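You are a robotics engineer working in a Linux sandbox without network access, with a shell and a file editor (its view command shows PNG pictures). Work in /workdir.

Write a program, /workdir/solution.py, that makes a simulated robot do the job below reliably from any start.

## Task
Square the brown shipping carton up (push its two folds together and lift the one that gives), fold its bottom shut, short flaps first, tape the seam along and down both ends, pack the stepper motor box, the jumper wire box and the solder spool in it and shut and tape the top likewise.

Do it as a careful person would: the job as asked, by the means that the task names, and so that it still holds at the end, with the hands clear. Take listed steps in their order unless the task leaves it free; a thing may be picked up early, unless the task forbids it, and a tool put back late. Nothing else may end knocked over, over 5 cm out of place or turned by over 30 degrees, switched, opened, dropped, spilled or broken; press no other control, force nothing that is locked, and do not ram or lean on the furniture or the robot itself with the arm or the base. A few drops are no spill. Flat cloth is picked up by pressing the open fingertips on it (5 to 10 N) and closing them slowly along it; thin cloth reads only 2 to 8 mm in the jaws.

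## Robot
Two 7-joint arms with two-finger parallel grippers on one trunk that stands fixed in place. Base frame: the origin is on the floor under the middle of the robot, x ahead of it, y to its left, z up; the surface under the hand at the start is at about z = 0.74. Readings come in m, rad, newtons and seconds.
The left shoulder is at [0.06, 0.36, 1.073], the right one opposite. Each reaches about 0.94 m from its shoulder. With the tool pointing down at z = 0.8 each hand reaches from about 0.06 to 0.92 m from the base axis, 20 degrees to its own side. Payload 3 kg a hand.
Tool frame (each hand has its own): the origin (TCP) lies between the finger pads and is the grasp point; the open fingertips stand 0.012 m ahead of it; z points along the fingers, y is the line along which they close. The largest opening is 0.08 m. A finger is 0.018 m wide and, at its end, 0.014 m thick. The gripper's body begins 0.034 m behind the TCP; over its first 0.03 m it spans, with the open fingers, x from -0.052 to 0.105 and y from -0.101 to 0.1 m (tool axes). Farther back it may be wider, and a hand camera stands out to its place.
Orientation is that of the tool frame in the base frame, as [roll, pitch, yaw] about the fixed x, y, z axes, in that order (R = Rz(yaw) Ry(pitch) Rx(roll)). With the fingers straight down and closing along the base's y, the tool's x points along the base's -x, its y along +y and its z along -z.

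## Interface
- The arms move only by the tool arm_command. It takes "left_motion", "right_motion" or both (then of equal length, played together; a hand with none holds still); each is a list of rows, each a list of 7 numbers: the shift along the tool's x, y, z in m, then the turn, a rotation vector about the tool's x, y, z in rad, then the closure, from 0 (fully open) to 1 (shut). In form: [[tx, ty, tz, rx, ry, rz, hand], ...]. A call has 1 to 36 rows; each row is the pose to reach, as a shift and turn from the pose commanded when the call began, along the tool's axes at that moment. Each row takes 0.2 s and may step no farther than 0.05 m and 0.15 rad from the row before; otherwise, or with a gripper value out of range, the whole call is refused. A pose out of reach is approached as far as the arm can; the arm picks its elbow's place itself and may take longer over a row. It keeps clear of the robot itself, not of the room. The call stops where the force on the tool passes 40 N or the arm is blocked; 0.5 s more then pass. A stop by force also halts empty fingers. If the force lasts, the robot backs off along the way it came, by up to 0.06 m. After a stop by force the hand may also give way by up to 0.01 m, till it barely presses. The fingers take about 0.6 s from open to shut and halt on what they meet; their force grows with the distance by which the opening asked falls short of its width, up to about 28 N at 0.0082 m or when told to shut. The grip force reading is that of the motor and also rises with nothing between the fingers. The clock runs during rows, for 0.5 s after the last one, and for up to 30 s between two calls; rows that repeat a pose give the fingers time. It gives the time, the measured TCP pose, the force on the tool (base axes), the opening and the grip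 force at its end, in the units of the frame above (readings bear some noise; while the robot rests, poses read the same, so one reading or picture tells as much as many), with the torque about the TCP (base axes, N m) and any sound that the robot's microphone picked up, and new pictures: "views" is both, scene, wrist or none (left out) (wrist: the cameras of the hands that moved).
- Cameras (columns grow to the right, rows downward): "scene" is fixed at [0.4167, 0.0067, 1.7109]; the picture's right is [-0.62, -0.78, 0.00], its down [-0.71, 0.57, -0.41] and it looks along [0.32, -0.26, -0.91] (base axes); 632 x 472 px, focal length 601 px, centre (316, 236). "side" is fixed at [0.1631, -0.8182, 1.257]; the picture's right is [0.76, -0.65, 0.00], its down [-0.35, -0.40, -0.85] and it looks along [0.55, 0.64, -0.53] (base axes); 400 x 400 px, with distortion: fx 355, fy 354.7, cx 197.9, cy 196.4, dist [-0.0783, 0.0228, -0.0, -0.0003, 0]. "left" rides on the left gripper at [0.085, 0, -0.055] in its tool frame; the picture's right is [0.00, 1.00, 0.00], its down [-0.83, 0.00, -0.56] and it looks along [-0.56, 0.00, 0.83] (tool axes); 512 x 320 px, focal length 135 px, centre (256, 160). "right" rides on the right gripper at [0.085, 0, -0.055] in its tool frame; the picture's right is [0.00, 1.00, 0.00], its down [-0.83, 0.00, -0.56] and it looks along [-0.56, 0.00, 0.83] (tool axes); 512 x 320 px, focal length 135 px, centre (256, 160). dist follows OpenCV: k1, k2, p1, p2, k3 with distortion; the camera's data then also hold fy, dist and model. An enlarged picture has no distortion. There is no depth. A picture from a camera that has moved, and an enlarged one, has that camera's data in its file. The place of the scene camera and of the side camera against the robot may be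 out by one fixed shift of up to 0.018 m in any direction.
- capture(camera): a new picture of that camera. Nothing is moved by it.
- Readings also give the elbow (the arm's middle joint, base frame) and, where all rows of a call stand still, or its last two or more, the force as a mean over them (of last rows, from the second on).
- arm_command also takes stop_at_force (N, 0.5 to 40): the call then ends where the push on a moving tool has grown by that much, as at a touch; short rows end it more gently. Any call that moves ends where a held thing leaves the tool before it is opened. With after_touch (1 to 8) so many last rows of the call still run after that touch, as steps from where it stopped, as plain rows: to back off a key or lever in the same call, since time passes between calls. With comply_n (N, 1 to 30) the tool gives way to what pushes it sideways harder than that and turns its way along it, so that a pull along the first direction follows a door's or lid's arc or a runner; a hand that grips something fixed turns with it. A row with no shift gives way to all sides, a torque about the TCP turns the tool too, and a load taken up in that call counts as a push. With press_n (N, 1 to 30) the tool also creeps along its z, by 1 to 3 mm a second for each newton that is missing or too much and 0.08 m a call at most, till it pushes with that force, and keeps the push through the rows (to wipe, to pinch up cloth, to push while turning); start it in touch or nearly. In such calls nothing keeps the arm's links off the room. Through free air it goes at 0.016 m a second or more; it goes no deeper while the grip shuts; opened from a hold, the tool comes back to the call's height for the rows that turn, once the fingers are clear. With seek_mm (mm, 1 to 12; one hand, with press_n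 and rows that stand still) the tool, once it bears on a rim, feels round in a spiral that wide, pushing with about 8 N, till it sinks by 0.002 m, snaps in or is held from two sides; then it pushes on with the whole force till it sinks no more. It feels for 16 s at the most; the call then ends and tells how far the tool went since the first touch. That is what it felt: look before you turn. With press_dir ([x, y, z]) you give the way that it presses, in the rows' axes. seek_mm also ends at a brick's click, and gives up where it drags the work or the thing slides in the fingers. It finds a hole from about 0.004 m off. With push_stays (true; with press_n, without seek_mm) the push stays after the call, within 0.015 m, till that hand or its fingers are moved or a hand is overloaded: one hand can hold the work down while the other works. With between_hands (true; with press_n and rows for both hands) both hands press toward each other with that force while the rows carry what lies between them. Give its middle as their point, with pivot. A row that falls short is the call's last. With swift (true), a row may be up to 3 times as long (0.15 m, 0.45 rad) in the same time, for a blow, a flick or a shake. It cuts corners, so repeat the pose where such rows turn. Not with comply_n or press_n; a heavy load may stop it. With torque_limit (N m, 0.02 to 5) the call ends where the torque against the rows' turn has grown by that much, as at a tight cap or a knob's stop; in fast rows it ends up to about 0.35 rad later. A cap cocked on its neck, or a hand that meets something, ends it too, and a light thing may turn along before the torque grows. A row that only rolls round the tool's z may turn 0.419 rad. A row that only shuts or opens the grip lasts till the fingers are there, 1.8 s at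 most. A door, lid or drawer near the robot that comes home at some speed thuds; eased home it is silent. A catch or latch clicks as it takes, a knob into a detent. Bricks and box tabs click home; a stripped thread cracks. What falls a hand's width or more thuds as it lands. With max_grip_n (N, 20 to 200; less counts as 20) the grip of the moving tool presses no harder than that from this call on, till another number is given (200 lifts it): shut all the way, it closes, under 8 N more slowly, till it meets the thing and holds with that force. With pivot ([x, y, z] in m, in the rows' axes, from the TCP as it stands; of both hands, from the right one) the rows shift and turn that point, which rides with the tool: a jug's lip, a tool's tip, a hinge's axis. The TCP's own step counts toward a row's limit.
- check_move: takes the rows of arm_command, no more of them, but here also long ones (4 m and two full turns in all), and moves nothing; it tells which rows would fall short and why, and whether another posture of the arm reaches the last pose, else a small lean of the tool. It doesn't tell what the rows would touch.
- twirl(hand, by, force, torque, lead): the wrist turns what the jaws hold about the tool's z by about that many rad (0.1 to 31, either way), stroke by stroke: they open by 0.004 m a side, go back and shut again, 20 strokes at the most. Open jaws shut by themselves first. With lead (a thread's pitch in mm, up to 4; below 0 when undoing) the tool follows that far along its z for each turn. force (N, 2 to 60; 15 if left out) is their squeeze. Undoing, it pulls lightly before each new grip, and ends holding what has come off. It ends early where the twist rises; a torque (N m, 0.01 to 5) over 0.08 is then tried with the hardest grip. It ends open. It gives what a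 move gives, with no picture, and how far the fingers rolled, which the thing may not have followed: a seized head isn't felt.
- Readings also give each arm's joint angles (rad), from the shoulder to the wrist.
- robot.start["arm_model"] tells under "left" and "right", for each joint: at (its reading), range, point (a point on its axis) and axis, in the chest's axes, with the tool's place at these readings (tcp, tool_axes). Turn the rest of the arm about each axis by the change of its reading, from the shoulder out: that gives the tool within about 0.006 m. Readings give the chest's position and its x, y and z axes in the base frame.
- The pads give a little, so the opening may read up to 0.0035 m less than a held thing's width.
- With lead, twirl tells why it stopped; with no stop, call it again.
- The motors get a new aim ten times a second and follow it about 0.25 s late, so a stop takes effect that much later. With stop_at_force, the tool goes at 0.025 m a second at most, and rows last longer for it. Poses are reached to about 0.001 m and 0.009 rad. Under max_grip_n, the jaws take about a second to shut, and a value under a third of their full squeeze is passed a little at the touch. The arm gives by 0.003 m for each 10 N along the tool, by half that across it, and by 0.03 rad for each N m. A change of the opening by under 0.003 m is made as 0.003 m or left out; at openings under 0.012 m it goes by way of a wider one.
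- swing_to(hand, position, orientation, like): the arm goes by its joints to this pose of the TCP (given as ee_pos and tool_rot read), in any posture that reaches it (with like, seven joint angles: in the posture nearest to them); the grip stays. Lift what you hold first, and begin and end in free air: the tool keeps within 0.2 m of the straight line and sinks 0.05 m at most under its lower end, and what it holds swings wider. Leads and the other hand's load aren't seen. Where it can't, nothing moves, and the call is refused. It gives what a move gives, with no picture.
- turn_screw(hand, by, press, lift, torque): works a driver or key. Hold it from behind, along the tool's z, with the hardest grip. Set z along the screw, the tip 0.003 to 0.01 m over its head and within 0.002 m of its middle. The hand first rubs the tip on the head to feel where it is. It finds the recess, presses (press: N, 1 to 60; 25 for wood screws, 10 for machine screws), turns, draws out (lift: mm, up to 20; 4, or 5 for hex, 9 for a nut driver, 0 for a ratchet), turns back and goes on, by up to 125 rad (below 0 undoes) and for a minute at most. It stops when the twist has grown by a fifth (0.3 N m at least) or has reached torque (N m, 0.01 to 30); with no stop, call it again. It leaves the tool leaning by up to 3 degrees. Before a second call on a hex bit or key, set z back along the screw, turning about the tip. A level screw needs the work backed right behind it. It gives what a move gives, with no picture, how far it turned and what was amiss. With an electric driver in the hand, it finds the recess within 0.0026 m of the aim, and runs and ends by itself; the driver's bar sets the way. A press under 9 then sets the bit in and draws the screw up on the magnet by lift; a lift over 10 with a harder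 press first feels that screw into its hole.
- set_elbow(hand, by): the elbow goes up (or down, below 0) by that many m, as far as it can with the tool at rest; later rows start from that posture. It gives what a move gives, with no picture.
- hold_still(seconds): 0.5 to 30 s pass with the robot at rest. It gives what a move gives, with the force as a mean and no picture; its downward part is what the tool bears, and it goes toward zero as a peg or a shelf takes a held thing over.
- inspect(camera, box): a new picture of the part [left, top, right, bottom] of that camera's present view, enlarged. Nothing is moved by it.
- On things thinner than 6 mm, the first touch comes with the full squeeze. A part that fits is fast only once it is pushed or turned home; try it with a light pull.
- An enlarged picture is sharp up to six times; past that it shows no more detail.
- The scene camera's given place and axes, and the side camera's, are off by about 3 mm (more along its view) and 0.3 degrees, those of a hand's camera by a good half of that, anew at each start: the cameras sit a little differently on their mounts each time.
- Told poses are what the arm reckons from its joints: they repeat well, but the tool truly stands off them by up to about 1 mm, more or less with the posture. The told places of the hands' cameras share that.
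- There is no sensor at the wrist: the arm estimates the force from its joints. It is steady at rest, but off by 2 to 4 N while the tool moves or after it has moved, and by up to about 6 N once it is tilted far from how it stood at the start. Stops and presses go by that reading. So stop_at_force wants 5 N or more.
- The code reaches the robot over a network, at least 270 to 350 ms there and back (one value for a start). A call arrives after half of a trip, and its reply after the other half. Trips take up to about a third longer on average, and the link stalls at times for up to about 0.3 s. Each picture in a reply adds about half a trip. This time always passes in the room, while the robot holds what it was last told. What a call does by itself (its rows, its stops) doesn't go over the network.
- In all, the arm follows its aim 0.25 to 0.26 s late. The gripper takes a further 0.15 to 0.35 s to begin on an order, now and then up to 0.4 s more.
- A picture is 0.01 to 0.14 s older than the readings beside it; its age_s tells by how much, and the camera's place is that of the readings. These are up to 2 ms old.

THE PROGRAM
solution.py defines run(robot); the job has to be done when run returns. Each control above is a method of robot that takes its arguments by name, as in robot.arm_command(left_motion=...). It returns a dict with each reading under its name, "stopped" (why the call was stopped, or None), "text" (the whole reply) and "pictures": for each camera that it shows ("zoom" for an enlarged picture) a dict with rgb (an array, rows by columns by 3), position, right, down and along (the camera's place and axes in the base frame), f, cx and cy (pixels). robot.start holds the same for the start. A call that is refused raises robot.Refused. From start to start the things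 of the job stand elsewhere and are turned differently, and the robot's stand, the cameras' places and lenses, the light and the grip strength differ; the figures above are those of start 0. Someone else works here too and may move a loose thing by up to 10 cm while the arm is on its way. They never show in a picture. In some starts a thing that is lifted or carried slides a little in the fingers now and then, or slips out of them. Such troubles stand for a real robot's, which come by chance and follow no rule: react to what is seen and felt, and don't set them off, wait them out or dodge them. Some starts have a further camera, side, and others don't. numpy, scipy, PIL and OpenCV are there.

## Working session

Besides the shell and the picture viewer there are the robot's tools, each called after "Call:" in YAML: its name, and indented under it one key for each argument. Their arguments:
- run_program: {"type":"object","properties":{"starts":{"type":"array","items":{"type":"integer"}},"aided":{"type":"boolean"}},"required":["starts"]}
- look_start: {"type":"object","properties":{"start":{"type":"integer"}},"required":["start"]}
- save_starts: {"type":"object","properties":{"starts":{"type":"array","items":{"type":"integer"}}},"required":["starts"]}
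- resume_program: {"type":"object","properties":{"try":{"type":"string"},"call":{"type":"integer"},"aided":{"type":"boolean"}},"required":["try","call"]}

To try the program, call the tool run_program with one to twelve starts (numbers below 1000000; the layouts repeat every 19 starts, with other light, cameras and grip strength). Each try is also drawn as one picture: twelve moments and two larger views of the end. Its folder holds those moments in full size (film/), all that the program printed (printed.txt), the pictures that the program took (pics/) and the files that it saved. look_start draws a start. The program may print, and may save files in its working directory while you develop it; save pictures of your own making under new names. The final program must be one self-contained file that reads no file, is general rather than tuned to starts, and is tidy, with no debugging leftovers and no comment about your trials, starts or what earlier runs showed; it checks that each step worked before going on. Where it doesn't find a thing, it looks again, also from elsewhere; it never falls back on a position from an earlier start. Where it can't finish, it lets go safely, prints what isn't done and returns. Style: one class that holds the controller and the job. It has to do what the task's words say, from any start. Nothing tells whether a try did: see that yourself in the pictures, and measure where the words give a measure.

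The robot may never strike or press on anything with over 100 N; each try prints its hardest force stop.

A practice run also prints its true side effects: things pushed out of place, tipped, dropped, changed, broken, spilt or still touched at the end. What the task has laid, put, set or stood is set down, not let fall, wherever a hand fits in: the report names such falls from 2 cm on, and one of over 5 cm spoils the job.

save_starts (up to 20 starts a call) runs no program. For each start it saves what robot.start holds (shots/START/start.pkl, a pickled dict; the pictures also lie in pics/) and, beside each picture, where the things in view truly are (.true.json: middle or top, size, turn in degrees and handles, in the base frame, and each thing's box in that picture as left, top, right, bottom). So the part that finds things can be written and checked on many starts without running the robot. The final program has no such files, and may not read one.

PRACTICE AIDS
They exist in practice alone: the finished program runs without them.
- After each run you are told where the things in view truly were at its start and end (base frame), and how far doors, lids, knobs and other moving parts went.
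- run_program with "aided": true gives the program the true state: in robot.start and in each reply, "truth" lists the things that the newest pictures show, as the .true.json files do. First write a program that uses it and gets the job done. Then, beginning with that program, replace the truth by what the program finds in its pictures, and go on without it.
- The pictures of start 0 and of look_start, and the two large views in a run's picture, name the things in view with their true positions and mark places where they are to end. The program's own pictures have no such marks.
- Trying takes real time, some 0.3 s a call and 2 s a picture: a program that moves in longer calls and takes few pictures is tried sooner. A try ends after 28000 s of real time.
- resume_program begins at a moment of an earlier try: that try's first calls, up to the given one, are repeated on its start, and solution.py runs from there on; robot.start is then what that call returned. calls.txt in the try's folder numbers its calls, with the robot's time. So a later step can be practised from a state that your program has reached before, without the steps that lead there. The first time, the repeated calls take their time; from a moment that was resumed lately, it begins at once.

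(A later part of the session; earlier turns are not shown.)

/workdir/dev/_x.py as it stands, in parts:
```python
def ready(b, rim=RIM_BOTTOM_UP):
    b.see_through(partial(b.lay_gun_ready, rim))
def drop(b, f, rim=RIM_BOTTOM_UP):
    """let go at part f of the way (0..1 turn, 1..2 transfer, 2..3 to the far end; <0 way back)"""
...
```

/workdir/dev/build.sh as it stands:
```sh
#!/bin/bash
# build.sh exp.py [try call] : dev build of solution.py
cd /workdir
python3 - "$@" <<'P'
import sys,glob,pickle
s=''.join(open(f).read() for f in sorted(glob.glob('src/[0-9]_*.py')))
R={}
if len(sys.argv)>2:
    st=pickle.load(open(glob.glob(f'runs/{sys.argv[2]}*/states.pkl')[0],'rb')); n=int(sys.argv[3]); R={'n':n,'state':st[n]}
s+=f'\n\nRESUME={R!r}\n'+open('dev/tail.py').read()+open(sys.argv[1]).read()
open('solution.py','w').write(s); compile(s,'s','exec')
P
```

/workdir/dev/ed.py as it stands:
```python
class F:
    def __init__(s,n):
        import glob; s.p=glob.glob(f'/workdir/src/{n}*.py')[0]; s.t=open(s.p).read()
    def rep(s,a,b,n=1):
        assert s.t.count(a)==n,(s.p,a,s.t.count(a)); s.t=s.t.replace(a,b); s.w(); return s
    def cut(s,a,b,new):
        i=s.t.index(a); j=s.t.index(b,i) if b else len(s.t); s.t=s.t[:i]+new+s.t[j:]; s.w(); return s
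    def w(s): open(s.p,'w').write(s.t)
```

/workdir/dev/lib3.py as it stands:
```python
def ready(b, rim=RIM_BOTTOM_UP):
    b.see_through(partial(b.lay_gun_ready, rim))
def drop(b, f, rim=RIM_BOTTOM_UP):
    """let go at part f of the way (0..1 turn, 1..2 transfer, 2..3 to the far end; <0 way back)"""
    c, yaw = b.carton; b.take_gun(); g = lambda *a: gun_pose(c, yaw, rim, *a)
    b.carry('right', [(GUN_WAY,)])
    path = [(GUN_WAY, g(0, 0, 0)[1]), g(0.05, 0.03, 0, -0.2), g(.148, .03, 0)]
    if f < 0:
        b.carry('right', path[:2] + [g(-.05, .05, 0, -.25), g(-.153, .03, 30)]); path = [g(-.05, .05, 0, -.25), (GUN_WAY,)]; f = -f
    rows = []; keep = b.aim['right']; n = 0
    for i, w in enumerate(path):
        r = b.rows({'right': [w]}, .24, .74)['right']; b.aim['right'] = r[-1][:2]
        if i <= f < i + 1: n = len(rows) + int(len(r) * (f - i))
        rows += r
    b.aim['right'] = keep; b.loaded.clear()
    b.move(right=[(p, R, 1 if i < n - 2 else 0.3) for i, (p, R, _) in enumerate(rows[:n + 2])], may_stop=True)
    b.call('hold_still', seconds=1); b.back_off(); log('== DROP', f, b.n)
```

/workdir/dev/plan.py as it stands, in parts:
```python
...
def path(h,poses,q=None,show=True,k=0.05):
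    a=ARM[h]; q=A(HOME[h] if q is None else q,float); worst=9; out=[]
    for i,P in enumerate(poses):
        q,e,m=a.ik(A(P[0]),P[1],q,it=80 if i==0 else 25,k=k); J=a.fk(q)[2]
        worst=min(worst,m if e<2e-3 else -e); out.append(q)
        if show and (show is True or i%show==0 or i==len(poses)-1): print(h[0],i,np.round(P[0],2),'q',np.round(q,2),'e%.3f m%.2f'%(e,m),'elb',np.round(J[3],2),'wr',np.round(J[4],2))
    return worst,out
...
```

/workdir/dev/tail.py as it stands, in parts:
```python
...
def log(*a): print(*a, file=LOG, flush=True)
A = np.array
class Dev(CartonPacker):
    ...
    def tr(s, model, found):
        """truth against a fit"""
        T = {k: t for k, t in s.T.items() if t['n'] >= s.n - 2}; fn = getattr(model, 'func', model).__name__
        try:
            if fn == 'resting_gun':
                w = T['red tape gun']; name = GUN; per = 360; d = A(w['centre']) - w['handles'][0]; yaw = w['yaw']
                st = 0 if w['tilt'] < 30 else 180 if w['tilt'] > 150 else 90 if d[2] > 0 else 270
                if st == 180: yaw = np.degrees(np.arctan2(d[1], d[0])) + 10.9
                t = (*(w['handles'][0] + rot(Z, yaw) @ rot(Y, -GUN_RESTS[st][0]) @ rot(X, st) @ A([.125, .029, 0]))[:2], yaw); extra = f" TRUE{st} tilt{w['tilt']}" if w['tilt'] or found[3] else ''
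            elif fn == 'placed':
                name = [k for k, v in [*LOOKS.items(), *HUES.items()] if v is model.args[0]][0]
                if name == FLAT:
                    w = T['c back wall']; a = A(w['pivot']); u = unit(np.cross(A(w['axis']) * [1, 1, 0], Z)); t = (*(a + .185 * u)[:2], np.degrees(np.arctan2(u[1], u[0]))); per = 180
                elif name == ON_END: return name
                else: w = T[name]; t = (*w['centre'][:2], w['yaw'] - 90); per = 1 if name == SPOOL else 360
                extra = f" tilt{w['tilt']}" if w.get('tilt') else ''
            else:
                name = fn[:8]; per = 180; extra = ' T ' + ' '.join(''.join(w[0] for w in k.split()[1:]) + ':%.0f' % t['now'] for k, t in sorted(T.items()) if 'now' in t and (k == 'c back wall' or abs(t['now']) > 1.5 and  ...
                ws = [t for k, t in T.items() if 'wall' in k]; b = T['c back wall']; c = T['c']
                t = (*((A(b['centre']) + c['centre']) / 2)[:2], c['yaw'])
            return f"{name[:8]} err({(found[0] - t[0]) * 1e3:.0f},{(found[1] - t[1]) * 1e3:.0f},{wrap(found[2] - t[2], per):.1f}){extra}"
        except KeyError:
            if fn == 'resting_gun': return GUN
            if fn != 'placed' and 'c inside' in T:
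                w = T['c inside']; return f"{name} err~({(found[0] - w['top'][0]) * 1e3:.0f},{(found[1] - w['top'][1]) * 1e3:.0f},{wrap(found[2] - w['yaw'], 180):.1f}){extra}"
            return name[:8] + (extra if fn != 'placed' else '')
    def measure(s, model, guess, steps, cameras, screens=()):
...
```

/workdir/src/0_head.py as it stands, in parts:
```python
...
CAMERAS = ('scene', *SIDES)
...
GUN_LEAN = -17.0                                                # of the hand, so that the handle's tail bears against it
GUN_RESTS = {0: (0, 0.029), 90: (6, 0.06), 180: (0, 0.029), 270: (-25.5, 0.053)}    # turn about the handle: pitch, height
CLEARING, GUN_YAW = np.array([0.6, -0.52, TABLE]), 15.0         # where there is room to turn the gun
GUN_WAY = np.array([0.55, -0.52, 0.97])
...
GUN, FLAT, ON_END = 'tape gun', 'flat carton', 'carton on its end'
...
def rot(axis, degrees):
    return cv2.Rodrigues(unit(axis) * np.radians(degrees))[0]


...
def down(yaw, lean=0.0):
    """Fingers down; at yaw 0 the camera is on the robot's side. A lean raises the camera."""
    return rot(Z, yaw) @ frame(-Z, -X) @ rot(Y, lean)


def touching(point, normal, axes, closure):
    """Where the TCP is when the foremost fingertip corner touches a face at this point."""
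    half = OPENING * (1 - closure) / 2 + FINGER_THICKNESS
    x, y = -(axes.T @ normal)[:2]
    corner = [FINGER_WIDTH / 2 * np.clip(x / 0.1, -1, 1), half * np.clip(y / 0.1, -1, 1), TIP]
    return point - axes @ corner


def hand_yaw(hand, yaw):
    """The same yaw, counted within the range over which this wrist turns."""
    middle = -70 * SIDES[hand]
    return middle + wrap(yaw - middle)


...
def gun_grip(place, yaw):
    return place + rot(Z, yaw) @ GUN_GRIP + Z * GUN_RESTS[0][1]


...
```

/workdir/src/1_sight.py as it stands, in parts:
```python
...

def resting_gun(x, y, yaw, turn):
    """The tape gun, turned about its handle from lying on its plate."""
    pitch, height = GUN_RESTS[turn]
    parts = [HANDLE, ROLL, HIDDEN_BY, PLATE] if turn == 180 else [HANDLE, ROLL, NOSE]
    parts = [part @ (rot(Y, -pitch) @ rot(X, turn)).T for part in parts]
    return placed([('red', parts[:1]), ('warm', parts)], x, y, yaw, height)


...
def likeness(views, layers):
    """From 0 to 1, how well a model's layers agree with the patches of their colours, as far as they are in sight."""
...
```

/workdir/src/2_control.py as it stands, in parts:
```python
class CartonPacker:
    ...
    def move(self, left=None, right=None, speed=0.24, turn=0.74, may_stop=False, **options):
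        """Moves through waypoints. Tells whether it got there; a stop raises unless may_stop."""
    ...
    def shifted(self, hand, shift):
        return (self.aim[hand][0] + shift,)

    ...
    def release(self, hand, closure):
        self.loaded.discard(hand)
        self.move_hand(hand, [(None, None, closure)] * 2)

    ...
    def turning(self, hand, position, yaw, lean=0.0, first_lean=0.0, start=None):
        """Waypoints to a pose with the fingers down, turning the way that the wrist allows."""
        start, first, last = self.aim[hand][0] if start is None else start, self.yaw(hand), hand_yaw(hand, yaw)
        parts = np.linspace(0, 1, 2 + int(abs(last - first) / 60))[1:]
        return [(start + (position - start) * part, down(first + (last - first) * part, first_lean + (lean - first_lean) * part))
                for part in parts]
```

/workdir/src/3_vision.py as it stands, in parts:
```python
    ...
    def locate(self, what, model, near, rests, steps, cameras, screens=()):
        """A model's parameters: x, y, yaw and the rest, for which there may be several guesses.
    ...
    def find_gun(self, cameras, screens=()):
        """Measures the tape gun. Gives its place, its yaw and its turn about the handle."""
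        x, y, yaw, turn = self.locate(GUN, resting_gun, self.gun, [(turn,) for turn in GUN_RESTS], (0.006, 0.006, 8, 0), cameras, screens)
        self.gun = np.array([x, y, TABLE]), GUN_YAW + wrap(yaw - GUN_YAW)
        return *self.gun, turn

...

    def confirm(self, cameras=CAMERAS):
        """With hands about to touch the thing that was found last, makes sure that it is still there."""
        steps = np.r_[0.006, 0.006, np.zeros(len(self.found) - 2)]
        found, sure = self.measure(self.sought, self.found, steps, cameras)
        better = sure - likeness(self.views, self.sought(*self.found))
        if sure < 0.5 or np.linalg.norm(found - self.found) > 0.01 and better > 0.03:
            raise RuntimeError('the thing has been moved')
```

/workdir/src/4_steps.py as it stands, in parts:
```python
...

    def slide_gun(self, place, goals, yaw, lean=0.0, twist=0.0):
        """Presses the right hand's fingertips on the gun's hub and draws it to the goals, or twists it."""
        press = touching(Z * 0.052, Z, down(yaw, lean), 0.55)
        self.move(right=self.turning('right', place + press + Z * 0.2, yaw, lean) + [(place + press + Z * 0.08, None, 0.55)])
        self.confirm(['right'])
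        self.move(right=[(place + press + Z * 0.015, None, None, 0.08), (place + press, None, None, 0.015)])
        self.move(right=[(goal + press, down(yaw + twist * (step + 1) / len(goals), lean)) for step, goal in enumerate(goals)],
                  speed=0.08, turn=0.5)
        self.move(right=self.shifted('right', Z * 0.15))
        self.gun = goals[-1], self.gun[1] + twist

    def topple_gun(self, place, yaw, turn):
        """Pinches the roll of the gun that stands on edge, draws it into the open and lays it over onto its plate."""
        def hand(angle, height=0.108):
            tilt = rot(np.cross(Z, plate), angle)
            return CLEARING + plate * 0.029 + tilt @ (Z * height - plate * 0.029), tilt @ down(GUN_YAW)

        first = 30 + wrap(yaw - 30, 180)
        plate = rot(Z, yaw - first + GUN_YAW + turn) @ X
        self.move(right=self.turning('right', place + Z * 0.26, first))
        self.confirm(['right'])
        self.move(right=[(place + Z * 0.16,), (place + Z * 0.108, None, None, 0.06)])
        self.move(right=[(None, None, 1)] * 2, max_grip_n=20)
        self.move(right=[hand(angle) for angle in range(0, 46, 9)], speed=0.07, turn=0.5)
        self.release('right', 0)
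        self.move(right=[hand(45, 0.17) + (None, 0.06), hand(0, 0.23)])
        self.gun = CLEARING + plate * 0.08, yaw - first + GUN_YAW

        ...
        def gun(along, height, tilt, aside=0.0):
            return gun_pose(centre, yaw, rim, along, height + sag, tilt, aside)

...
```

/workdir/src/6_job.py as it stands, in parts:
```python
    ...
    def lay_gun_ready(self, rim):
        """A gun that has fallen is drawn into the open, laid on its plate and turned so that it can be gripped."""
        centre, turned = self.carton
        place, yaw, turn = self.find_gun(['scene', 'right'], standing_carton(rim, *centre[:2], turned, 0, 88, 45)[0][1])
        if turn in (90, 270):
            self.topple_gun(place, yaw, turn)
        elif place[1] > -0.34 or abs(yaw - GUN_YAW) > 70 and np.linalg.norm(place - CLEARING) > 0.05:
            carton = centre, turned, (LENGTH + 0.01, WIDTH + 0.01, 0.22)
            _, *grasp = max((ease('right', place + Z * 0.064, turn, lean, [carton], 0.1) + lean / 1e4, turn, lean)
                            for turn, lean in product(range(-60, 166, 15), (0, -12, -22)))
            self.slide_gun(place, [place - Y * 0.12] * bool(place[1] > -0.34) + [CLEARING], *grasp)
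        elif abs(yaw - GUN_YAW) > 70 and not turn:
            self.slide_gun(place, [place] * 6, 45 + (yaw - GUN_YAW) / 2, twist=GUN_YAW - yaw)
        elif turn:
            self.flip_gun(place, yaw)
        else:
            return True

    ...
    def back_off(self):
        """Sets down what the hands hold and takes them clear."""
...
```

```bash
cd /workdir && grep -v "go_home" runs/066_start7/log.txt | cut -c1-150 | head -150
```

```text
== 5 tape the bottom @157 t246
#158 t247 locate |r e[0,0,0] F[0,0,0]
   s159 scene q62 (0.668,-0.560,200,90) tape gun
   m161 meas sr q46 (0.727,-0.531,194,90) d67 tape gun
   s162 right q87 (0.774,-0.495,11,0) tape gun
   m164 meas sr q84 (0.774,-0.496,11,0) d1 tape gun
   m167 meas slr q96 (0.588,-0.047,23,5,82,44) d0 standing err(3,-1,0.7) T bbf:45 bw:93 fbf:45 lbf:94 rbf:96
#168 t255 hold_flaps_s |l e[0,0,-1] F[0,-1,1]
   m171 conf slr q95 (0.590,-0.045,23,5,82,44) d2 standing err(5,1,0.7) T bbf:45 bw:93 fbf:45 lbf:94 rbf:96
#172 t258 hold_flaps_s |l e[-1,-1,0] F[0,0,1]
#173 t261 hold_flaps_s |l e[0,-1,5] F[0,-1,14]
#174 t264 take_gun |r e[-1,-1,-1] F[2,-1,-1]
   m175 meas r q90 (0.772,-0.496,13,0) d3 tape gun err(5,-1,-0.2)
#176 t267 take_gun |r e[0,0,0] F[1,-1,1]
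#177 t269 seize |r e[0,0,0] F[0,-1,3] gap22.0
#178 t270 take_gun |r e[-1,0,-1] F[1,0,-4] gap22.0
#179 t275 run_tape |r e[0,0,0] F[1,0,-4] gap22.0
#180 t279 run_tape |r e[0,0,1] F[1,-1,-3] gap22.0
#181 t282 roll |r e[2,0,1] F[6,2,-4] gap22.2 heard: rip
#182 t287 roll |r e[0,0,0] F[0,1,-3] gap22.0 heard: rip, rip
#183 t288 run_tape |r e[0,0,1] F[0,0,0] gap22.0
#184 t292 run_tape |l e[0,0,0] F[-2,0,1] heard: rip
#185 t293 run_tape |l e[0,-1,6] F[-4,-2,15]
#186 t299 roll |r e[-1,0,2] F[1,1,3] gap22.0 heard: rip, rip, rip, rip
#187 t303 roll |r e[-2,0,-1] F[-4,-2,-1] gap22.0 heard: rip
#188 t304 roll |r e[-2,0,-1] F[-5,-2,-1] gap22.0 heard: rip
#189 t306 run_tape |r e[-1,0,-1] F[-2,-2,-4] gap22.2 heard: snap
#190 t310 run_tape |r e[0,-1,0] F[1,-1,-3] gap22.0
#191 t311 run_tape |l e[-1,0,0] F[-1,-1,-1]
#192 t319 put_gun_back |r e[0,-1,0] F[0,-1,-3] gap22.0
#193 t321 release |r e[-1,0,0] F[1,-1,-1]
#194 t322 put_gun_back |r e[0,0,0] F[0,0,0]
   m199 meas sr q85 (0.775,-0.498,11,0) d4 tape gun
   m202 meas slr q89 (0.590,-0.045,23,5,88,88) d2 standing err(3,-1,0.2) T bw:93 ftf:2 lbf:94 rbf:96
== DONE 202
#203 t335 walls |r e[0,1,1] F[0,1,1]
#206 t338 walls |r e[0,0,0] F[0,0,0]
#207 t343 walls |r e[0,0,0] F[-2,-1,1]
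#208 t344 walls |r e[-1,-1,1] F[-1,0,0]
#211 t348 walls |r e[0,1,-1] F[1,0,1]
   m217 meas sr q85 (0.775,-0.499,11,0) d1 tape gun
#218 t362 flip_gun |r e[0,0,1] F[0,-1,1]
   m219 conf r q86 (0.778,-0.500,11,0) d3 tape gun err(9,-3,-2.3)
#220 t365 flip_gun |r e[-1,0,0] F[0,0,1]
#221 t368 flip_gun |r e[0,0,1] F[0,1,0] gap22.0
#222 t375 flip_gun |r e[0,0,-1] F[0,0,-4] gap22.0
#223 t377 flip_gun |r e[0,0,0] F[1,-1,-4] gap22.0
#224 t385 flip_gun |r e[0,0,2] F[0,0,3] gap22.0
#225 t388 release |r e[0,0,2] F[-1,0,0]
== FLIPPED 226
#226 t389 flip_gun |r e[0,0,-1] F[0,-1,1]
   m230 meas sr q72 (0.600,-0.502,198,180) d18 tape gun err(2,-6,2.2) TRUE180 tilt176
#231 t398 flip_gun |r e[1,0,0] F[0,1,1]
   m232 conf r q71 (0.603,-0.503,198,180) d3 tape gun err(3,-8,2.8) TRUE180 tilt176
#233 t401 flip_gun |r e[0,0,0] F[0,0,1]
#234 t404 flip_gun |r e[0,0,0] F[0,1,1] gap22.2
#235 t409 flip_gun |r e[0,1,1] F[0,0,-2] gap22.0
#236 t410 flip_gun |r e[0,0,0] F[0,-1,-3] gap22.0
#237 t419 flip_gun |r e[0,0,2] F[0,0,0] gap22.0
#238 t420 release |r e[0,0,0] F[0,0,0]
#239 t422 flip_gun |r e[0,0,-1] F[-1,0,0]
   m243 meas sr q84 (0.605,-0.494,14,0) d27 tape gun err(9,-0,-1.4)
#244 t429 take_gun |r e[0,0,1] F[0,0,0]
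   m245 meas r q91 (0.601,-0.493,15,0) d4 tape gun err(5,1,0.3)
#246 t432 take_gun |r e[0,0,0] F[2,0,2]
#247 t434 seize |r e[0,0,0] F[1,0,2] gap22.0
#248 t436 take_gun |r e[0,0,0] F[1,0,-5] gap22.0
#249 t438 drop |r e[0,0,0] F[1,-1,-4] gap22.0
#250 t441 drop |r e[0,0,0] F[0,1,1] heard: thud
#252 t446 back_off |l e[0,0,0] F[-1,-1,0] |r e[0,0,0] F[0,0,1]
== DROP 0.5 254
   m256 meas sr q0 (1.003,-1.071,-154,0) d704 tape gun err(431,-831,-180.0) TRUE180 tilt176
#257 t452 locate |r e[0,0,0] F[1,0,1]
   s258 scene q77 (0.575,-0.242,26,180) tape gun err(3,-2,0.1) TRUE180 tilt176
   m260 meas sr q79 (0.575,-0.241,25,180) d1 tape gun err(3,-1,-0.0) TRUE180 tilt176
#261 t458 slide_gun |r e[0,0,0] F[1,0,0]
   m262 conf r q63 (0.576,-0.235,25,180) d6 tape gun err(3,5,-0.0) TRUE180 tilt176
#263 t462 slide_gun |r e[1,0,6] F[0,-1,15]
#264 t466 slide_gun |r e[2,1,6] F[0,3,13]
#265 t468 slide_gun |r e[0,-1,0] F[0,1,0]
   m269 meas sr q80 (0.599,-0.515,23,180) d5 tape gun err(5,3,-2.1) TRUE180 tilt176
#270 t478 flip_gun |r e[0,1,0] F[1,0,1]
   m271 conf r q78 (0.597,-0.522,23,180) d7 tape gun err(2,-3,-2.1) TRUE180 tilt176
#272 t482 flip_gun |r e[0,0,0] F[1,1,0]
#273 t484 flip_gun |r e[0,0,0] F[1,0,0] gap22.0
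#274 t490 flip_gun |r e[0,0,0] F[1,-1,-4] gap22.0
#275 t491 flip_gun |r e[0,0,0] F[1,0,-5] gap22.0
#276 t499 flip_gun |r e[0,0,0] F[0,-1,2] gap22.0
#277 t501 release |r e[0,0,0] F[1,0,2]
#278 t503 flip_gun |r e[-1,0,0] F[0,0,0]
   m282 meas sr q76 (0.610,-0.546,194,0) d27 tape gun err(-1,-0,-2.5)
#283 t514 slide_gun |r e[0,0,0] F[0,0,0]
   m284 conf r q87 (0.602,-0.540,194,0) d10 tape gun err(-9,5,-2.5)
#285 t517 slide_gun |r e[0,0,3] F[-1,0,6]
#286 t525 slide_gun |r e[0,0,2] F[-1,-1,7]
#287 t527 slide_gun |r e[0,0,0] F[0,0,-1]
   m291 meas sr q50 (0.632,-0.531,-26,270) d26 tape gun err(22,20,-126.4) TRUE0 tilt0
#292 t536 locate |r e[0,0,0] F[0,-1,0]
   s293 scene q0 
   s294 right q73 (0.611,-0.545,100,0) tape gun err(1,5,0.1)
   m296 meas sr q75 (0.612,-0.545,100,0) d2 tape gun err(3,6,-0.5)
#297 t542 slide_gun |r e[0,-1,0] F[1,0,1]
   m298 conf r q90 (0.610,-0.541,100,0) d5 tape gun err(1,10,-0.5)
#299 t546 slide_gun |r e[0,0,2] F[-1,0,5]
#300 t550 slide_gun |r e[0,0,2] F[2,1,6]
#301 t552 slide_gun |r e[0,0,0] F[1,0,-1]
   m305 meas sr q51 (0.634,-0.529,-26,270) d27 tape gun err(24,19,-116.9) TRUE0 tilt0
#306 t558 locate |r e[0,0,0] F[1,-1,0]
   s307 scene q0 
   s308 right q76 (0.613,-0.540,90,0) tape gun err(4,8,-0.7)
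   m310 meas sr q77 (0.613,-0.542,91,0) d2 tape gun err(3,7,-0.3)
#311 t564 slide_gun |r e[-1,-1,0] F[0,0,1]
   m312 conf r q89 (0.612,-0.539,91,0) d3 tape gun err(2,10,-0.3)
#313 t567 slide_gun |r e[0,1,2] F[0,2,5]
#314 t571 slide_gun |r e[0,0,2] F[-1,2,8]
#315 t573 slide_gun |r e[0,0,0] F[0,0,1]
   m319 meas sr q43 (0.642,-0.672,-73,180) d133 tape gun err(34,-126,-155.9) TRUE0 tilt0
#320 t579 locate |r e[0,-1,1] F[0,-1,-1]
   s321 scene q0 
   s322 right q78 (0.613,-0.542,82,0) tape gun err(4,4,-0.6)
   m324 meas sr q79 (0.613,-0.542,82,0) d1 tape gun err(4,5,-0.8)
#325 t584 take_gun |r e[0,-1,0] F[1,0,-1]
   m326 meas r q89 (0.612,-0.543,83,0) d1 tape gun err(3,4,-0.4)
#327 t587 take_gun |r e[0,0,0] F[-2,0,2]
#328 t589 seize |r e[0,0,0] F[0,-1,1] gap22.0
#329 t591 take_gun |r e[0,0,0] F[0,0,-5] gap22.0
#330 t593 drop |r e[0,0,1] F[1,1,-4] gap22.0
#331 t597 drop |r e[0,0,0] F[1,0,2]
#333 t601 back_off |l e[0,0,-1] F[0,-2,1] |r e[0,0,0] F[0,0,1]
== DROP 0.8 335
   m337 meas sr q0 (0.593,-0.433,132,270) d111 tape gun err(86,-78,175.0) TRUE90 tilt90
#338 t608 locate |r e[0,0,0] F[0,-1,-1]
   s339 scene q78 (0.510,-0.375,314,90) tape gun err(3,-20,-2.5) TRUE90 tilt90
   m341 meas sr q67 (0.517,-0.362,317,90) d14 tape gun err(10,-8,-0.5) TRUE90 tilt90
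#342 t612 topple_gun |r e[0,0,0] F[0,0,0]
   m343 conf r q83 (0.517,-0.364,317,90) d2 tape gun err(10,-9,-0.5) TRUE90 tilt90
#344 t615 topple_gun |r e[0,0,0] F[-1,0,2]
#345 t617 topple_gun |r e[0,0,0] F[0,0,2] gap54.2
#346 t623 topple_gun |r e[1,-1,1] F[1,0,-4] gap54.0
#347 t624 release |r e[1,0,1] F[-1,1,-1]
#348 t628 topple_gun |r e[0,1,0] F[-1,1,1]
   m352 meas sr q74 (0.585,-0.467,17,180) d25 tape gun err(5,-1,-1.8) TRUE180 tilt174
#353 t636 flip_gun |r e[0,0,0] F[0,0,1]
   m354 conf r q80 (0.580,-0.468,17,180) d4 tape gun err(2,-3,-1.8) TRUE180 tilt174
#355 t640 flip_gun |r e[0,0,0] F[1,0,0]
#356 t643 flip_gun |r e[0,0,0] F[1,1,0] gap22.0
#357 t648 flip_gun |r e[0,0,0] F[1,1,-3] gap22.0
#358 t649 flip_gun |r e[0,0,0] F[0,1,-4] gap22.0
#359 t657 flip_gun |r e[0,0,1] F[0,1,2] gap22.0
#360 t659 release |r e[0,1,0] F[-1,0,1]
```

```bash
cd /workdir && grep -v "go_home\|^#.*\(flip_gun\|slide_gun\|take_gun\|release\|seize\|locate\|back_off\)" runs/066_start7/log.txt | cut -c1-150 | sed -n '/^   m352/,$p'; grep -a "F\[[^]]*[0-9][0-9]" runs/066_start7/log.txt | sed -n '5,$p' | cut -c1-120; ls runs/066_start7/pics | head -30 | tr '\n' ' '
```

```text
   m352 meas sr q74 (0.585,-0.467,17,180) d25 tape gun err(5,-1,-1.8) TRUE180 tilt174
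   m354 conf r q80 (0.580,-0.468,17,180) d4 tape gun err(2,-3,-1.8) TRUE180 tilt174
   m365 meas sr q76 (0.610,-0.544,194,0) d26 tape gun err(0,-1,-2.2)
   m367 conf r q87 (0.601,-0.539,194,0) d10 tape gun err(-9,4,-2.2)
!! Starting over, since the thing has been moved.
   m372 meas sr q75 (0.609,-0.544,194,0) d1 tape gun err(-1,-1,-2.3)
   m374 conf r q86 (0.601,-0.539,194,0) d10 tape gun err(-9,5,-2.3)
   m381 meas sr q51 (0.635,-0.529,-25,270) d31 tape gun err(24,20,-122.7) TRUE0 tilt0
   s383 scene q0 
   s384 right q74 (0.613,-0.544,99,0) tape gun err(2,5,0.6)
   m386 meas sr q76 (0.613,-0.543,98,0) d0 tape gun err(2,5,-0.1)
   m388 conf r q90 (0.611,-0.539,98,0) d4 tape gun err(0,9,-0.1)
   m395 meas sr q51 (0.635,-0.526,-25,270) d28 tape gun err(24,20,-115.2) TRUE0 tilt0
   s397 scene q0 
   s398 right q75 (0.614,-0.540,90,0) tape gun err(3,6,-0.2)
   m400 meas sr q77 (0.613,-0.541,90,0) d2 tape gun err(2,5,-0.2)
   m402 conf r q90 (0.613,-0.535,90,0) d6 tape gun err(2,11,-0.2)
   m409 meas sr q0 (0.615,-0.540,-44,0) d2 tape gun err(4,4,-127.1)
   s411 scene q0 
   s412 right q79 (0.614,-0.540,83,0) tape gun err(3,5,-0.3)
   m414 meas sr q80 (0.615,-0.540,83,0) d0 tape gun err(3,5,-0.4)
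   m416 meas r q90 (0.614,-0.540,83,0) d1 tape gun err(2,4,0.1)
#420 t766 drop |r e[1,0,-1] F[0,0,-4] gap22.0
#421 t772 drop |r e[0,0,0] F[0,0,2]
== DROP 1.1 425
   m427 meas sr q0 (1.000,-0.678,231,270) d410 tape gun err(490,-188,-1.5) TRUE90 tilt90
   s429 scene q84 (0.522,-0.515,238,90) tape gun err(11,-26,5.6) TRUE90 tilt90
   m431 meas sr q65 (0.539,-0.512,244,90) d17 tape gun err(28,-23,11.8) TRUE90 tilt90
#432 t786 topple_gun |r e[0,0,0] F[0,1,2]
   m433 conf r q38 (0.521,-0.467,244,90) d49 tape gun err(11,23,11.8) TRUE90 tilt90
!! Starting over, since the thing has been moved.
   m438 meas sr q65 (0.540,-0.512,-116,90) d1 tape gun err(29,-23,12.3) TRUE90 tilt90
#439 t797 topple_gun |r e[0,0,0] F[0,0,2]
   m440 conf r q39 (0.521,-0.469,-116,90) d47 tape gun err(11,21,12.3) TRUE90 tilt90
!! Starting over, since the thing has been moved.
   m445 meas sr q65 (0.538,-0.512,-116,90) d1 tape gun err(28,-22,11.7) TRUE90 tilt90
#446 t807 topple_gun |r e[0,0,0] F[0,0,0]
   m447 conf r q40 (0.522,-0.468,-116,90) d47 tape gun err(11,21,11.7) TRUE90 tilt90
!! Starting over, since the thing has been moved.
   m452 meas sr q65 (0.539,-0.513,-116,90) d1 tape gun err(28,-23,12.2) TRUE90 tilt90
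#453 t818 topple_gun |r e[0,0,1] F[0,0,2]
   m454 conf r q39 (0.521,-0.469,-116,90) d47 tape gun err(10,20,12.2) TRUE90 tilt90
!! Starting over, since the thing has been moved.
   m459 meas sr q65 (0.540,-0.512,-116,90) d1 tape gun err(29,-23,12.4) TRUE90 tilt90
#460 t828 topple_gun |r e[0,-1,0] F[1,0,1]
   m461 conf r q38 (0.521,-0.468,-116,90) d48 tape gun err(11,22,12.4) TRUE90 tilt90
!! Starting over, since the thing has been moved.
   m466 meas sr q65 (0.539,-0.512,-116,90) d0 tape gun err(29,-23,12.0) TRUE90 tilt90
#467 t839 topple_gun |r e[1,0,0] F[0,0,0]
   m468 conf r q40 (0.522,-0.470,-116,90) d46 tape gun err(12,20,12.0) TRUE90 tilt90
!! Starting over, since the thing has been moved.
   m473 meas sr q65 (0.540,-0.513,-115,90) d1 tape gun err(29,-23,12.5) TRUE90 tilt90
#474 t850 topple_gun |r e[0,-1,0] F[0,1,2]
   m475 conf r q38 (0.522,-0.468,-115,90) d48 tape gun err(12,22,12.5) TRUE90 tilt90
!! Starting over, since the thing has been moved.
   m480 meas sr q65 (0.539,-0.513,-116,90) d1 tape gun err(29,-23,12.2) TRUE90 tilt90
#481 t860 topple_gun |r e[0,0,0] F[0,1,0]
   m482 conf r q40 (0.520,-0.471,-116,90) d46 tape gun err(10,19,12.2) TRUE90 tilt90
!! Starting over, since the thing has been moved.
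   m487 meas sr q65 (0.538,-0.512,-116,90) d1 tape gun err(28,-23,11.6) TRUE90 tilt90
#488 t870 topple_gun |r e[0,0,1] F[0,-1,1]
   m489 conf r q40 (0.522,-0.468,-116,90) d47 tape gun err(12,22,11.6) TRUE90 tilt90
!! Starting over, since the thing has been moved.
Traceback (most recent call last):
  File "solution.py", line 1396, in run
    try: main(b)
         ~~~~^^^
  File "solution.py", line 1424, in main
    ready(b)
    ~~~~~^^^
  File "solution.py", line 1401, in ready
    b.see_through(partial(b.lay_gun_ready, rim))
    ~~~~~~~~~~~~~^^^^^^^^^^^^^^^^^^^^^^^^^^^^^^^
  File "solution.py", line 1254, in see_through
    raise RuntimeError('it failed again and again')
RuntimeError: it failed again and again

   PEEK 492 IG bbf:90 bw:93 fbf:90 ftf:2 lbf:94 lw:87 rbf:96 rw:87 stepper :[0.775, 0.099, 0.764] y-15.0 c inside:[0.59, -0.043, 0.911] y-157.0 jumper
189_zoom.json 189_zoom.png 192_scene.json 192_scene.png 193_zoom.json 193_zoom.png 194_zoom.json 194_zoom.png 195_right.json 195_right.png 196_zoom.json 196_zoom.png 197_zoom.json 197_zoom.png 198_zoom.json 198_zoom.png 199_zoom.json 199_zoom.png 200_zoom.json 200_zoom.png 202_zoom.json 202_zoom.png 203_zoom.json 203_zoom.png 204_zoom.json 204_zoom.png 209_zoom.json 209_zoom.png 236_zoom.json 236_zoom.png 
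```

```bash
cd /workdir && python3 - <<'P'
import cv2,numpy as np
ims=[cv2.imread(f'runs/066_start7/m{n}.jpg') for n in (431,433,341,343,291,296)]
W=1200
rows=[np.hstack([ims[0],ims[1]]),np.hstack([ims[2],ims[3]])]
cv2.imwrite('tmp/a.png',np.vstack([r for r in rows]+[np.hstack([ims[4],ims[5][:,400:]])]))
P
```

```text
(no output)
```

View /workdir/tmp/a.png

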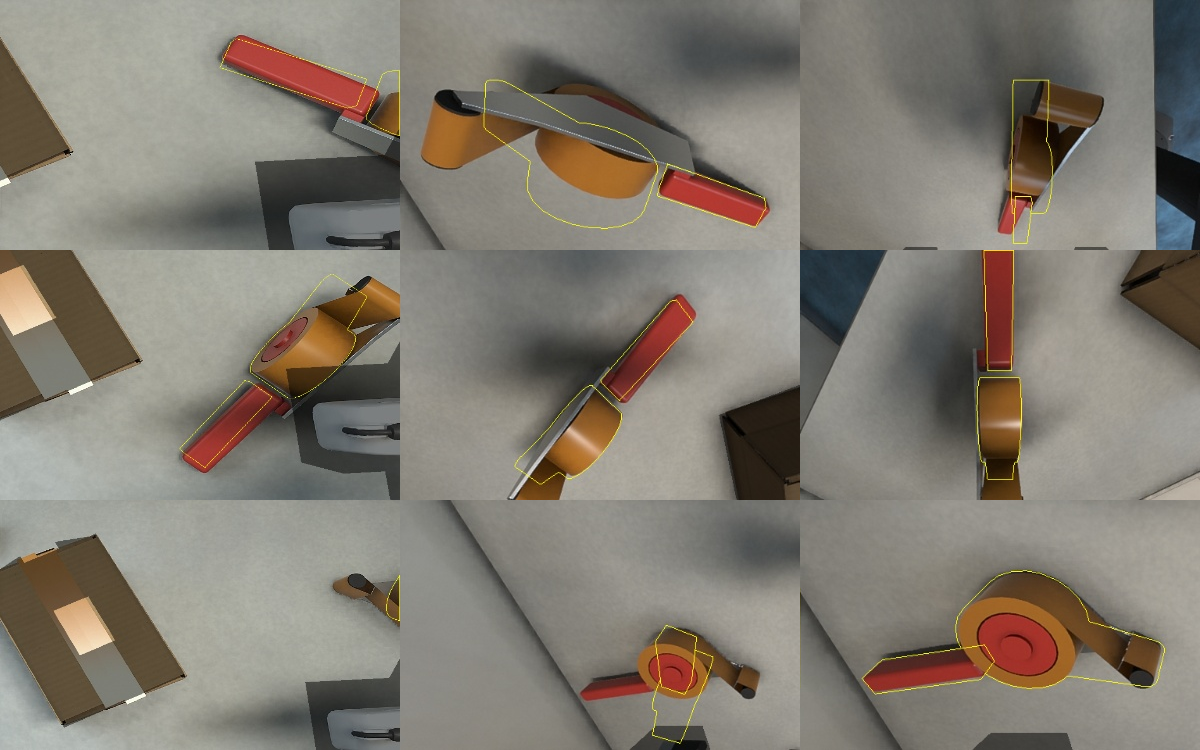

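```bash
cd /workdir && python3 - <<'P'
import sys; sys.path.insert(0,'dev')
from ed import F
F('0').rep("GUN_RESTS = {0: (0, 0.029), 90: (6, 0.06), 180: (0, 0.029), 270: (-25.5, 0.053)}    # turn about the handle: pitch, height\n",
 "GUN_RESTS = [(0, 0, 0.029), (90, 6, 0.06), (180, 0, 0.029),     # turn about the handle, pitch, height\n             (270, -25, 0.054), (270, 0, 0.054), (270, 23, 0.054)]\n"
 ).rep("GUN_RESTS[0][1]","GUN_RESTS[0][2]").rep("TABLE]), 15.0         #","TABLE]), 5.0          #")
F('1').rep("def resting_gun(x, y, yaw, turn):","def resting_gun(x, y, yaw, turn, pitch, height):").rep("    pitch, height = GUN_RESTS[turn]\n","")
F('3').rep("x, y, yaw, turn = self.locate(GUN, resting_gun, self.gun, [(turn,) for turn in GUN_RESTS], (0.006, 0.006, 8, 0), cameras, screens)",
 "x, y, yaw, turn, *_ = self.locate(GUN, resting_gun, self.gun, GUN_RESTS, (0.006, 0.006, 8, 0, 0, 0), cameras, screens)"
 ).cut("    def confirm(",None,'''    def confirm(self, cameras=CAMERAS, tolerance=0.01):
        """With hands about to touch the thing that was found last, makes sure that it is still there. Gives how far off it looks."""
        steps = np.r_[0.006, 0.006, np.zeros(len(self.found) - 2)]
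        found, sure = self.measure(self.sought, self.found, steps, cameras)
        offset, better = np.r_[found[:2] - self.found[:2], 0], sure - likeness(self.views, self.sought(*self.found))
        if sure < 0.5 or np.linalg.norm(offset) > tolerance and better > 0.03:
            raise RuntimeError('the thing has been moved')
        return offset
''')
F('4').cut("    def slide_gun(","    def topple_gun",'''    def slide_gun(self, place, goals, yaw, lean):
        """Presses the right hand's fingertips on the side of the gun's roll and draws it along the goals."""
        press = touching(Z * 0.052, Z, down(yaw, lean), 0.55)
        self.move(right=self.turning('right', place + press + Z * 0.2, yaw, lean) + [(place + press + Z * 0.08, None, 0.55)])
        place = place + self.confirm(['right'], 0.02)
        self.move(right=[(place + press + Z * 0.015, None, None, 0.08), (place + press, None, None, 0.015)])
        self.move(right=[(goal + press,) for goal in goals], speed=0.08)
        self.move(right=self.shifted('right', Z * 0.15))
        self.gun = goals[-1], self.gun[1]

    def steer_gun(self, place, yaw):
        """Grips the handle of the gun that lies on its plate, and turns it on the table."""
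        backwards = 0 if -80 < yaw < 180 else 180
        turns = np.linspace(hand_yaw('right', yaw + backwards), GUN_YAW + backwards, 13)
        self.move(right=self.turning('right', gun_grip(place, yaw) + Z * 0.13, turns[0]))
        place = place + self.confirm(['right'], 0.02)
        self.move(right=[(gun_grip(place, yaw) + Z * 0.04, None, 0.2), (gun_grip(place, yaw), None, None, 0.06)])
        self.move(right=[(None, None, 1)] * 2, max_grip_n=20)
        self.move(right=[(gun_grip(place, turn - backwards), down(turn)) for turn in turns], turn=0.5)
        self.release('right', 0.2)
        self.move(right=self.shifted('right', Z * 0.12))
        self.gun = place, GUN_YAW

''').rep("""        self.confirm(['right'])
        self.move(right=[(place + Z * 0.16,)""","""        place = place + self.confirm(['right'], 0.02)
        self.move(right=[(place + Z * 0.16,)""").rep("""        self.confirm(['right'])
        self.move(right=[(tail""","""        tail = tail + self.confirm(['right'], 0.02)
        self.move(right=[(tail""")
F('6').rep("self.slide_gun(place, [place] * 6, 45 + (yaw - GUN_YAW) / 2, twist=GUN_YAW - yaw)","self.steer_gun(place, yaw)")
t=open('dev/tail.py').read()
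i=t.index("                st = 0 if w['tilt']"); j=t.index("            elif fn == 'placed':")
t=t[:i]+"""                if found[3] == 180: yaw = np.degrees(np.arctan2(d[1], d[0])) + 10.9
                t = (*(w['handles'][0] + rot(Z, yaw) @ rot(Y, -found[4]) @ rot(X, found[3]) @ A([.125, .029, 0]))[:2], yaw); extra = f" tilt{w['tilt']} dz{d[2] * 1e3:.0f}" if w['tilt'] or found[3] else ''
"""+t[j:]
open('dev/tail.py','w').write(t)
P
cat > dev/x33.py <<'P'
def main(b):
    ready(b); log('== READY', b.n)
    for f in (1.4, 1.8, 2.5, -.3, -1.2):
        try: drop(b, f)
        except RuntimeError as e: log('!! slip', e); b.back_off()
        ready(b)
P
cat dev/lib3.py dev/lib2.py dev/x33.py > dev/_x.py; grep -n "^#42[0-9]\|DROP" runs/066_start7/log.txt | cut -c1-80;  dev/build.sh dev/_x.py 066_start7 425
```

```text
81:== DROP 0.5 254
152:== DROP 0.8 335
228:#420 t766 drop |r e[1,0,-1] F[0,0,-4] gap22.0
229:#421 t772 drop |r e[0,0,0] F[0,0,2]
230:#423 t776 back_off |l e[0,0,-1] F[0,-1,2] |r e[0,-1,0] F[0,0,1]
231:#424 t777 go_home |r e[0,0,0] F[1,0,2]
232:== DROP 1.1 425
233:#425 t779 go_home |r e[0,0,0] F[1,-1,0]
235:#428 t782 locate |r e[0,0,0] F[1,-1,0]
```

Call:
resume_program:
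  try: "066_start7"
  call: 425
  aided: true

```text
start 7: the program ran to its end; ended at 1182 s after 205 calls; force stops 0; side effects: none; picture: runs/067_start7/film.png
truly, at the start (base frame, m): stepper motor box middle [0.702, 0.068, 0.764], turned -51.0 degrees; brown shipping carton inside top [0.697, -0.068, 0.818], turned -153.0 degrees; jumper wire box middle [0.709, 0.192, 0.755], turned 134.0 degrees; solder spool middle [0.86, 0.143, 0.755], turned 130.0 degrees; brown shipping carton back wall middle [0.583, -0.176, 0.751], turned to 178.0 degrees (shut 90.0, open 0.0); brown shipping carton back top flap middle [0.623, -0.255, 0.751], turned to 0.0 degrees (shut 90.0, open 0.0); brown shipping carton back bottom flap middle [0.543, -0.096, 0.751], turned to 0.0 degrees (shut 90.0, open 0.0); brown shipping carton right bottom flap middle [0.514, -0.116, 0.744], turned to -0.0 degrees (shut 90.0, open 0.0); brown shipping carton front top flap middle [0.757, -0.187, 0.742], turned to 0.0 degrees (shut 90.0, open 0.0); brown shipping carton left wall middle [0.748, -0.092, 0.748], turned to 2.0 degrees (shut 90.0, open 0.0); brown shipping carton front bottom flap middle [0.677, -0.029, 0.742], turned to 0.0 degrees (shut 90.0, open 0.0); brown shipping carton left top flap middle [0.787, -0.168, 0.748], turned to 0.0 degrees (shut 90.0, open 0.0); brown shipping carton left bottom flap middle [0.71, -0.016, 0.748], turned to 0.0 degrees (shut 90.0, open 0.0); purple resistor block middle [0.662, 0.518, 0.765], turned -90.0 degrees; blue resistor block middle [0.732, 0.518, 0.765], turned -90.0 degrees; red tape gun middle [0.739, -0.514, 0.769], turned 13.0 degrees
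truly, at the end (base frame, m): brown shipping carton middle [0.559, 0.029, 0.866], turned -157.0 degrees; stepper motor box middle [0.775, 0.099, 0.764], turned -15.0 degrees; brown shipping carton inside top [0.589, -0.041, 0.911], turned -157.0 degrees; jumper wire box middle [0.709, 0.192, 0.755], turned 134.0 degrees; solder spool middle [0.86, 0.144, 0.755], turned 130.0 degrees; red tape gun middle [0.878, 0.028, 0.801], turned -71.0 degrees; brown shipping carton left wall middle [0.689, 0.002, 0.866], turned to 87.4 degrees (shut 90.0, open 0.0); brown shipping carton left bottom flap middle [0.653, -0.012, 0.911], turned to 93.7 degrees (shut 90.0, open 0.0); leaflet middle [0.994, -0.168, 0.873], turned -93.0 degrees; brown shipping carton back bottom flap middle [0.599, -0.079, 0.917], turned to 90.4 degrees (shut 90.0, open 0.0); brown shipping carton left top flap middle [0.689, 0.002, 0.782], turned to 0.0 degrees (shut 90.0, open 0.0); brown shipping carton back wall middle [0.614, -0.114, 0.866], turned to 92.6 degrees (shut 90.0, open 0.0); brown shipping carton front bottom flap middle [0.574, -0.006, 0.917], turned to 90.4 degrees (shut 90.0, open 0.0); brown shipping carton back top flap middle [0.613, -0.114, 0.778], turned to 1.2 degrees (shut 90.0, open 0.0); brown shipping carton right bottom flap middle [0.519, -0.074, 0.909], turned to 95.8 degrees (shut 90.0, open 0.0); brown shipping carton front top flap middle [0.559, 0.028, 0.778], turned to 1.7 degrees (shut 90.0, open 0.0)
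truly, parts that move: brown shipping carton back wall turns from 90 (shut) to 0 (open) degrees: 178 at the start, 92.6 to 178 on the way, 92.6 at the end; brown shipping carton back top flap turns from 90 (shut) to 0 (open) degrees: 0 at the start, 0 to 1.3 on the way, 1.2 at the end; brown shipping carton back bottom flap turns from 90 (shut) to 0 (open) degrees: 0 at the start, 0 to 90.4 on the way, 90.4 at the end; brown shipping carton right bottom flap turns from 90 (shut) to 0 (open) degrees: -0 at the start, -0 to 95.9 on the way, 95.8 at the end; brown shipping carton front top flap turns from 90 (shut) to 0 (open) degrees: 0 at the start, 0 to 1.7 on the way, 1.7 at the end; brown shipping carton left wall turns from 90 (shut) to 0 (open) degrees: 2 at the start, 2 to 87.4 on the way, 87.4 at the end; brown shipping carton front bottom flap turns from 90 (shut) to 0 (open) degrees: 0 at the start, 0 to 90.4 on the way, 90.4 at the end; brown shipping carton left top flap turns from 90 (shut) to 0 (open) degrees: 0 at the start, 0 to 0 on the way, 0 at the end
```

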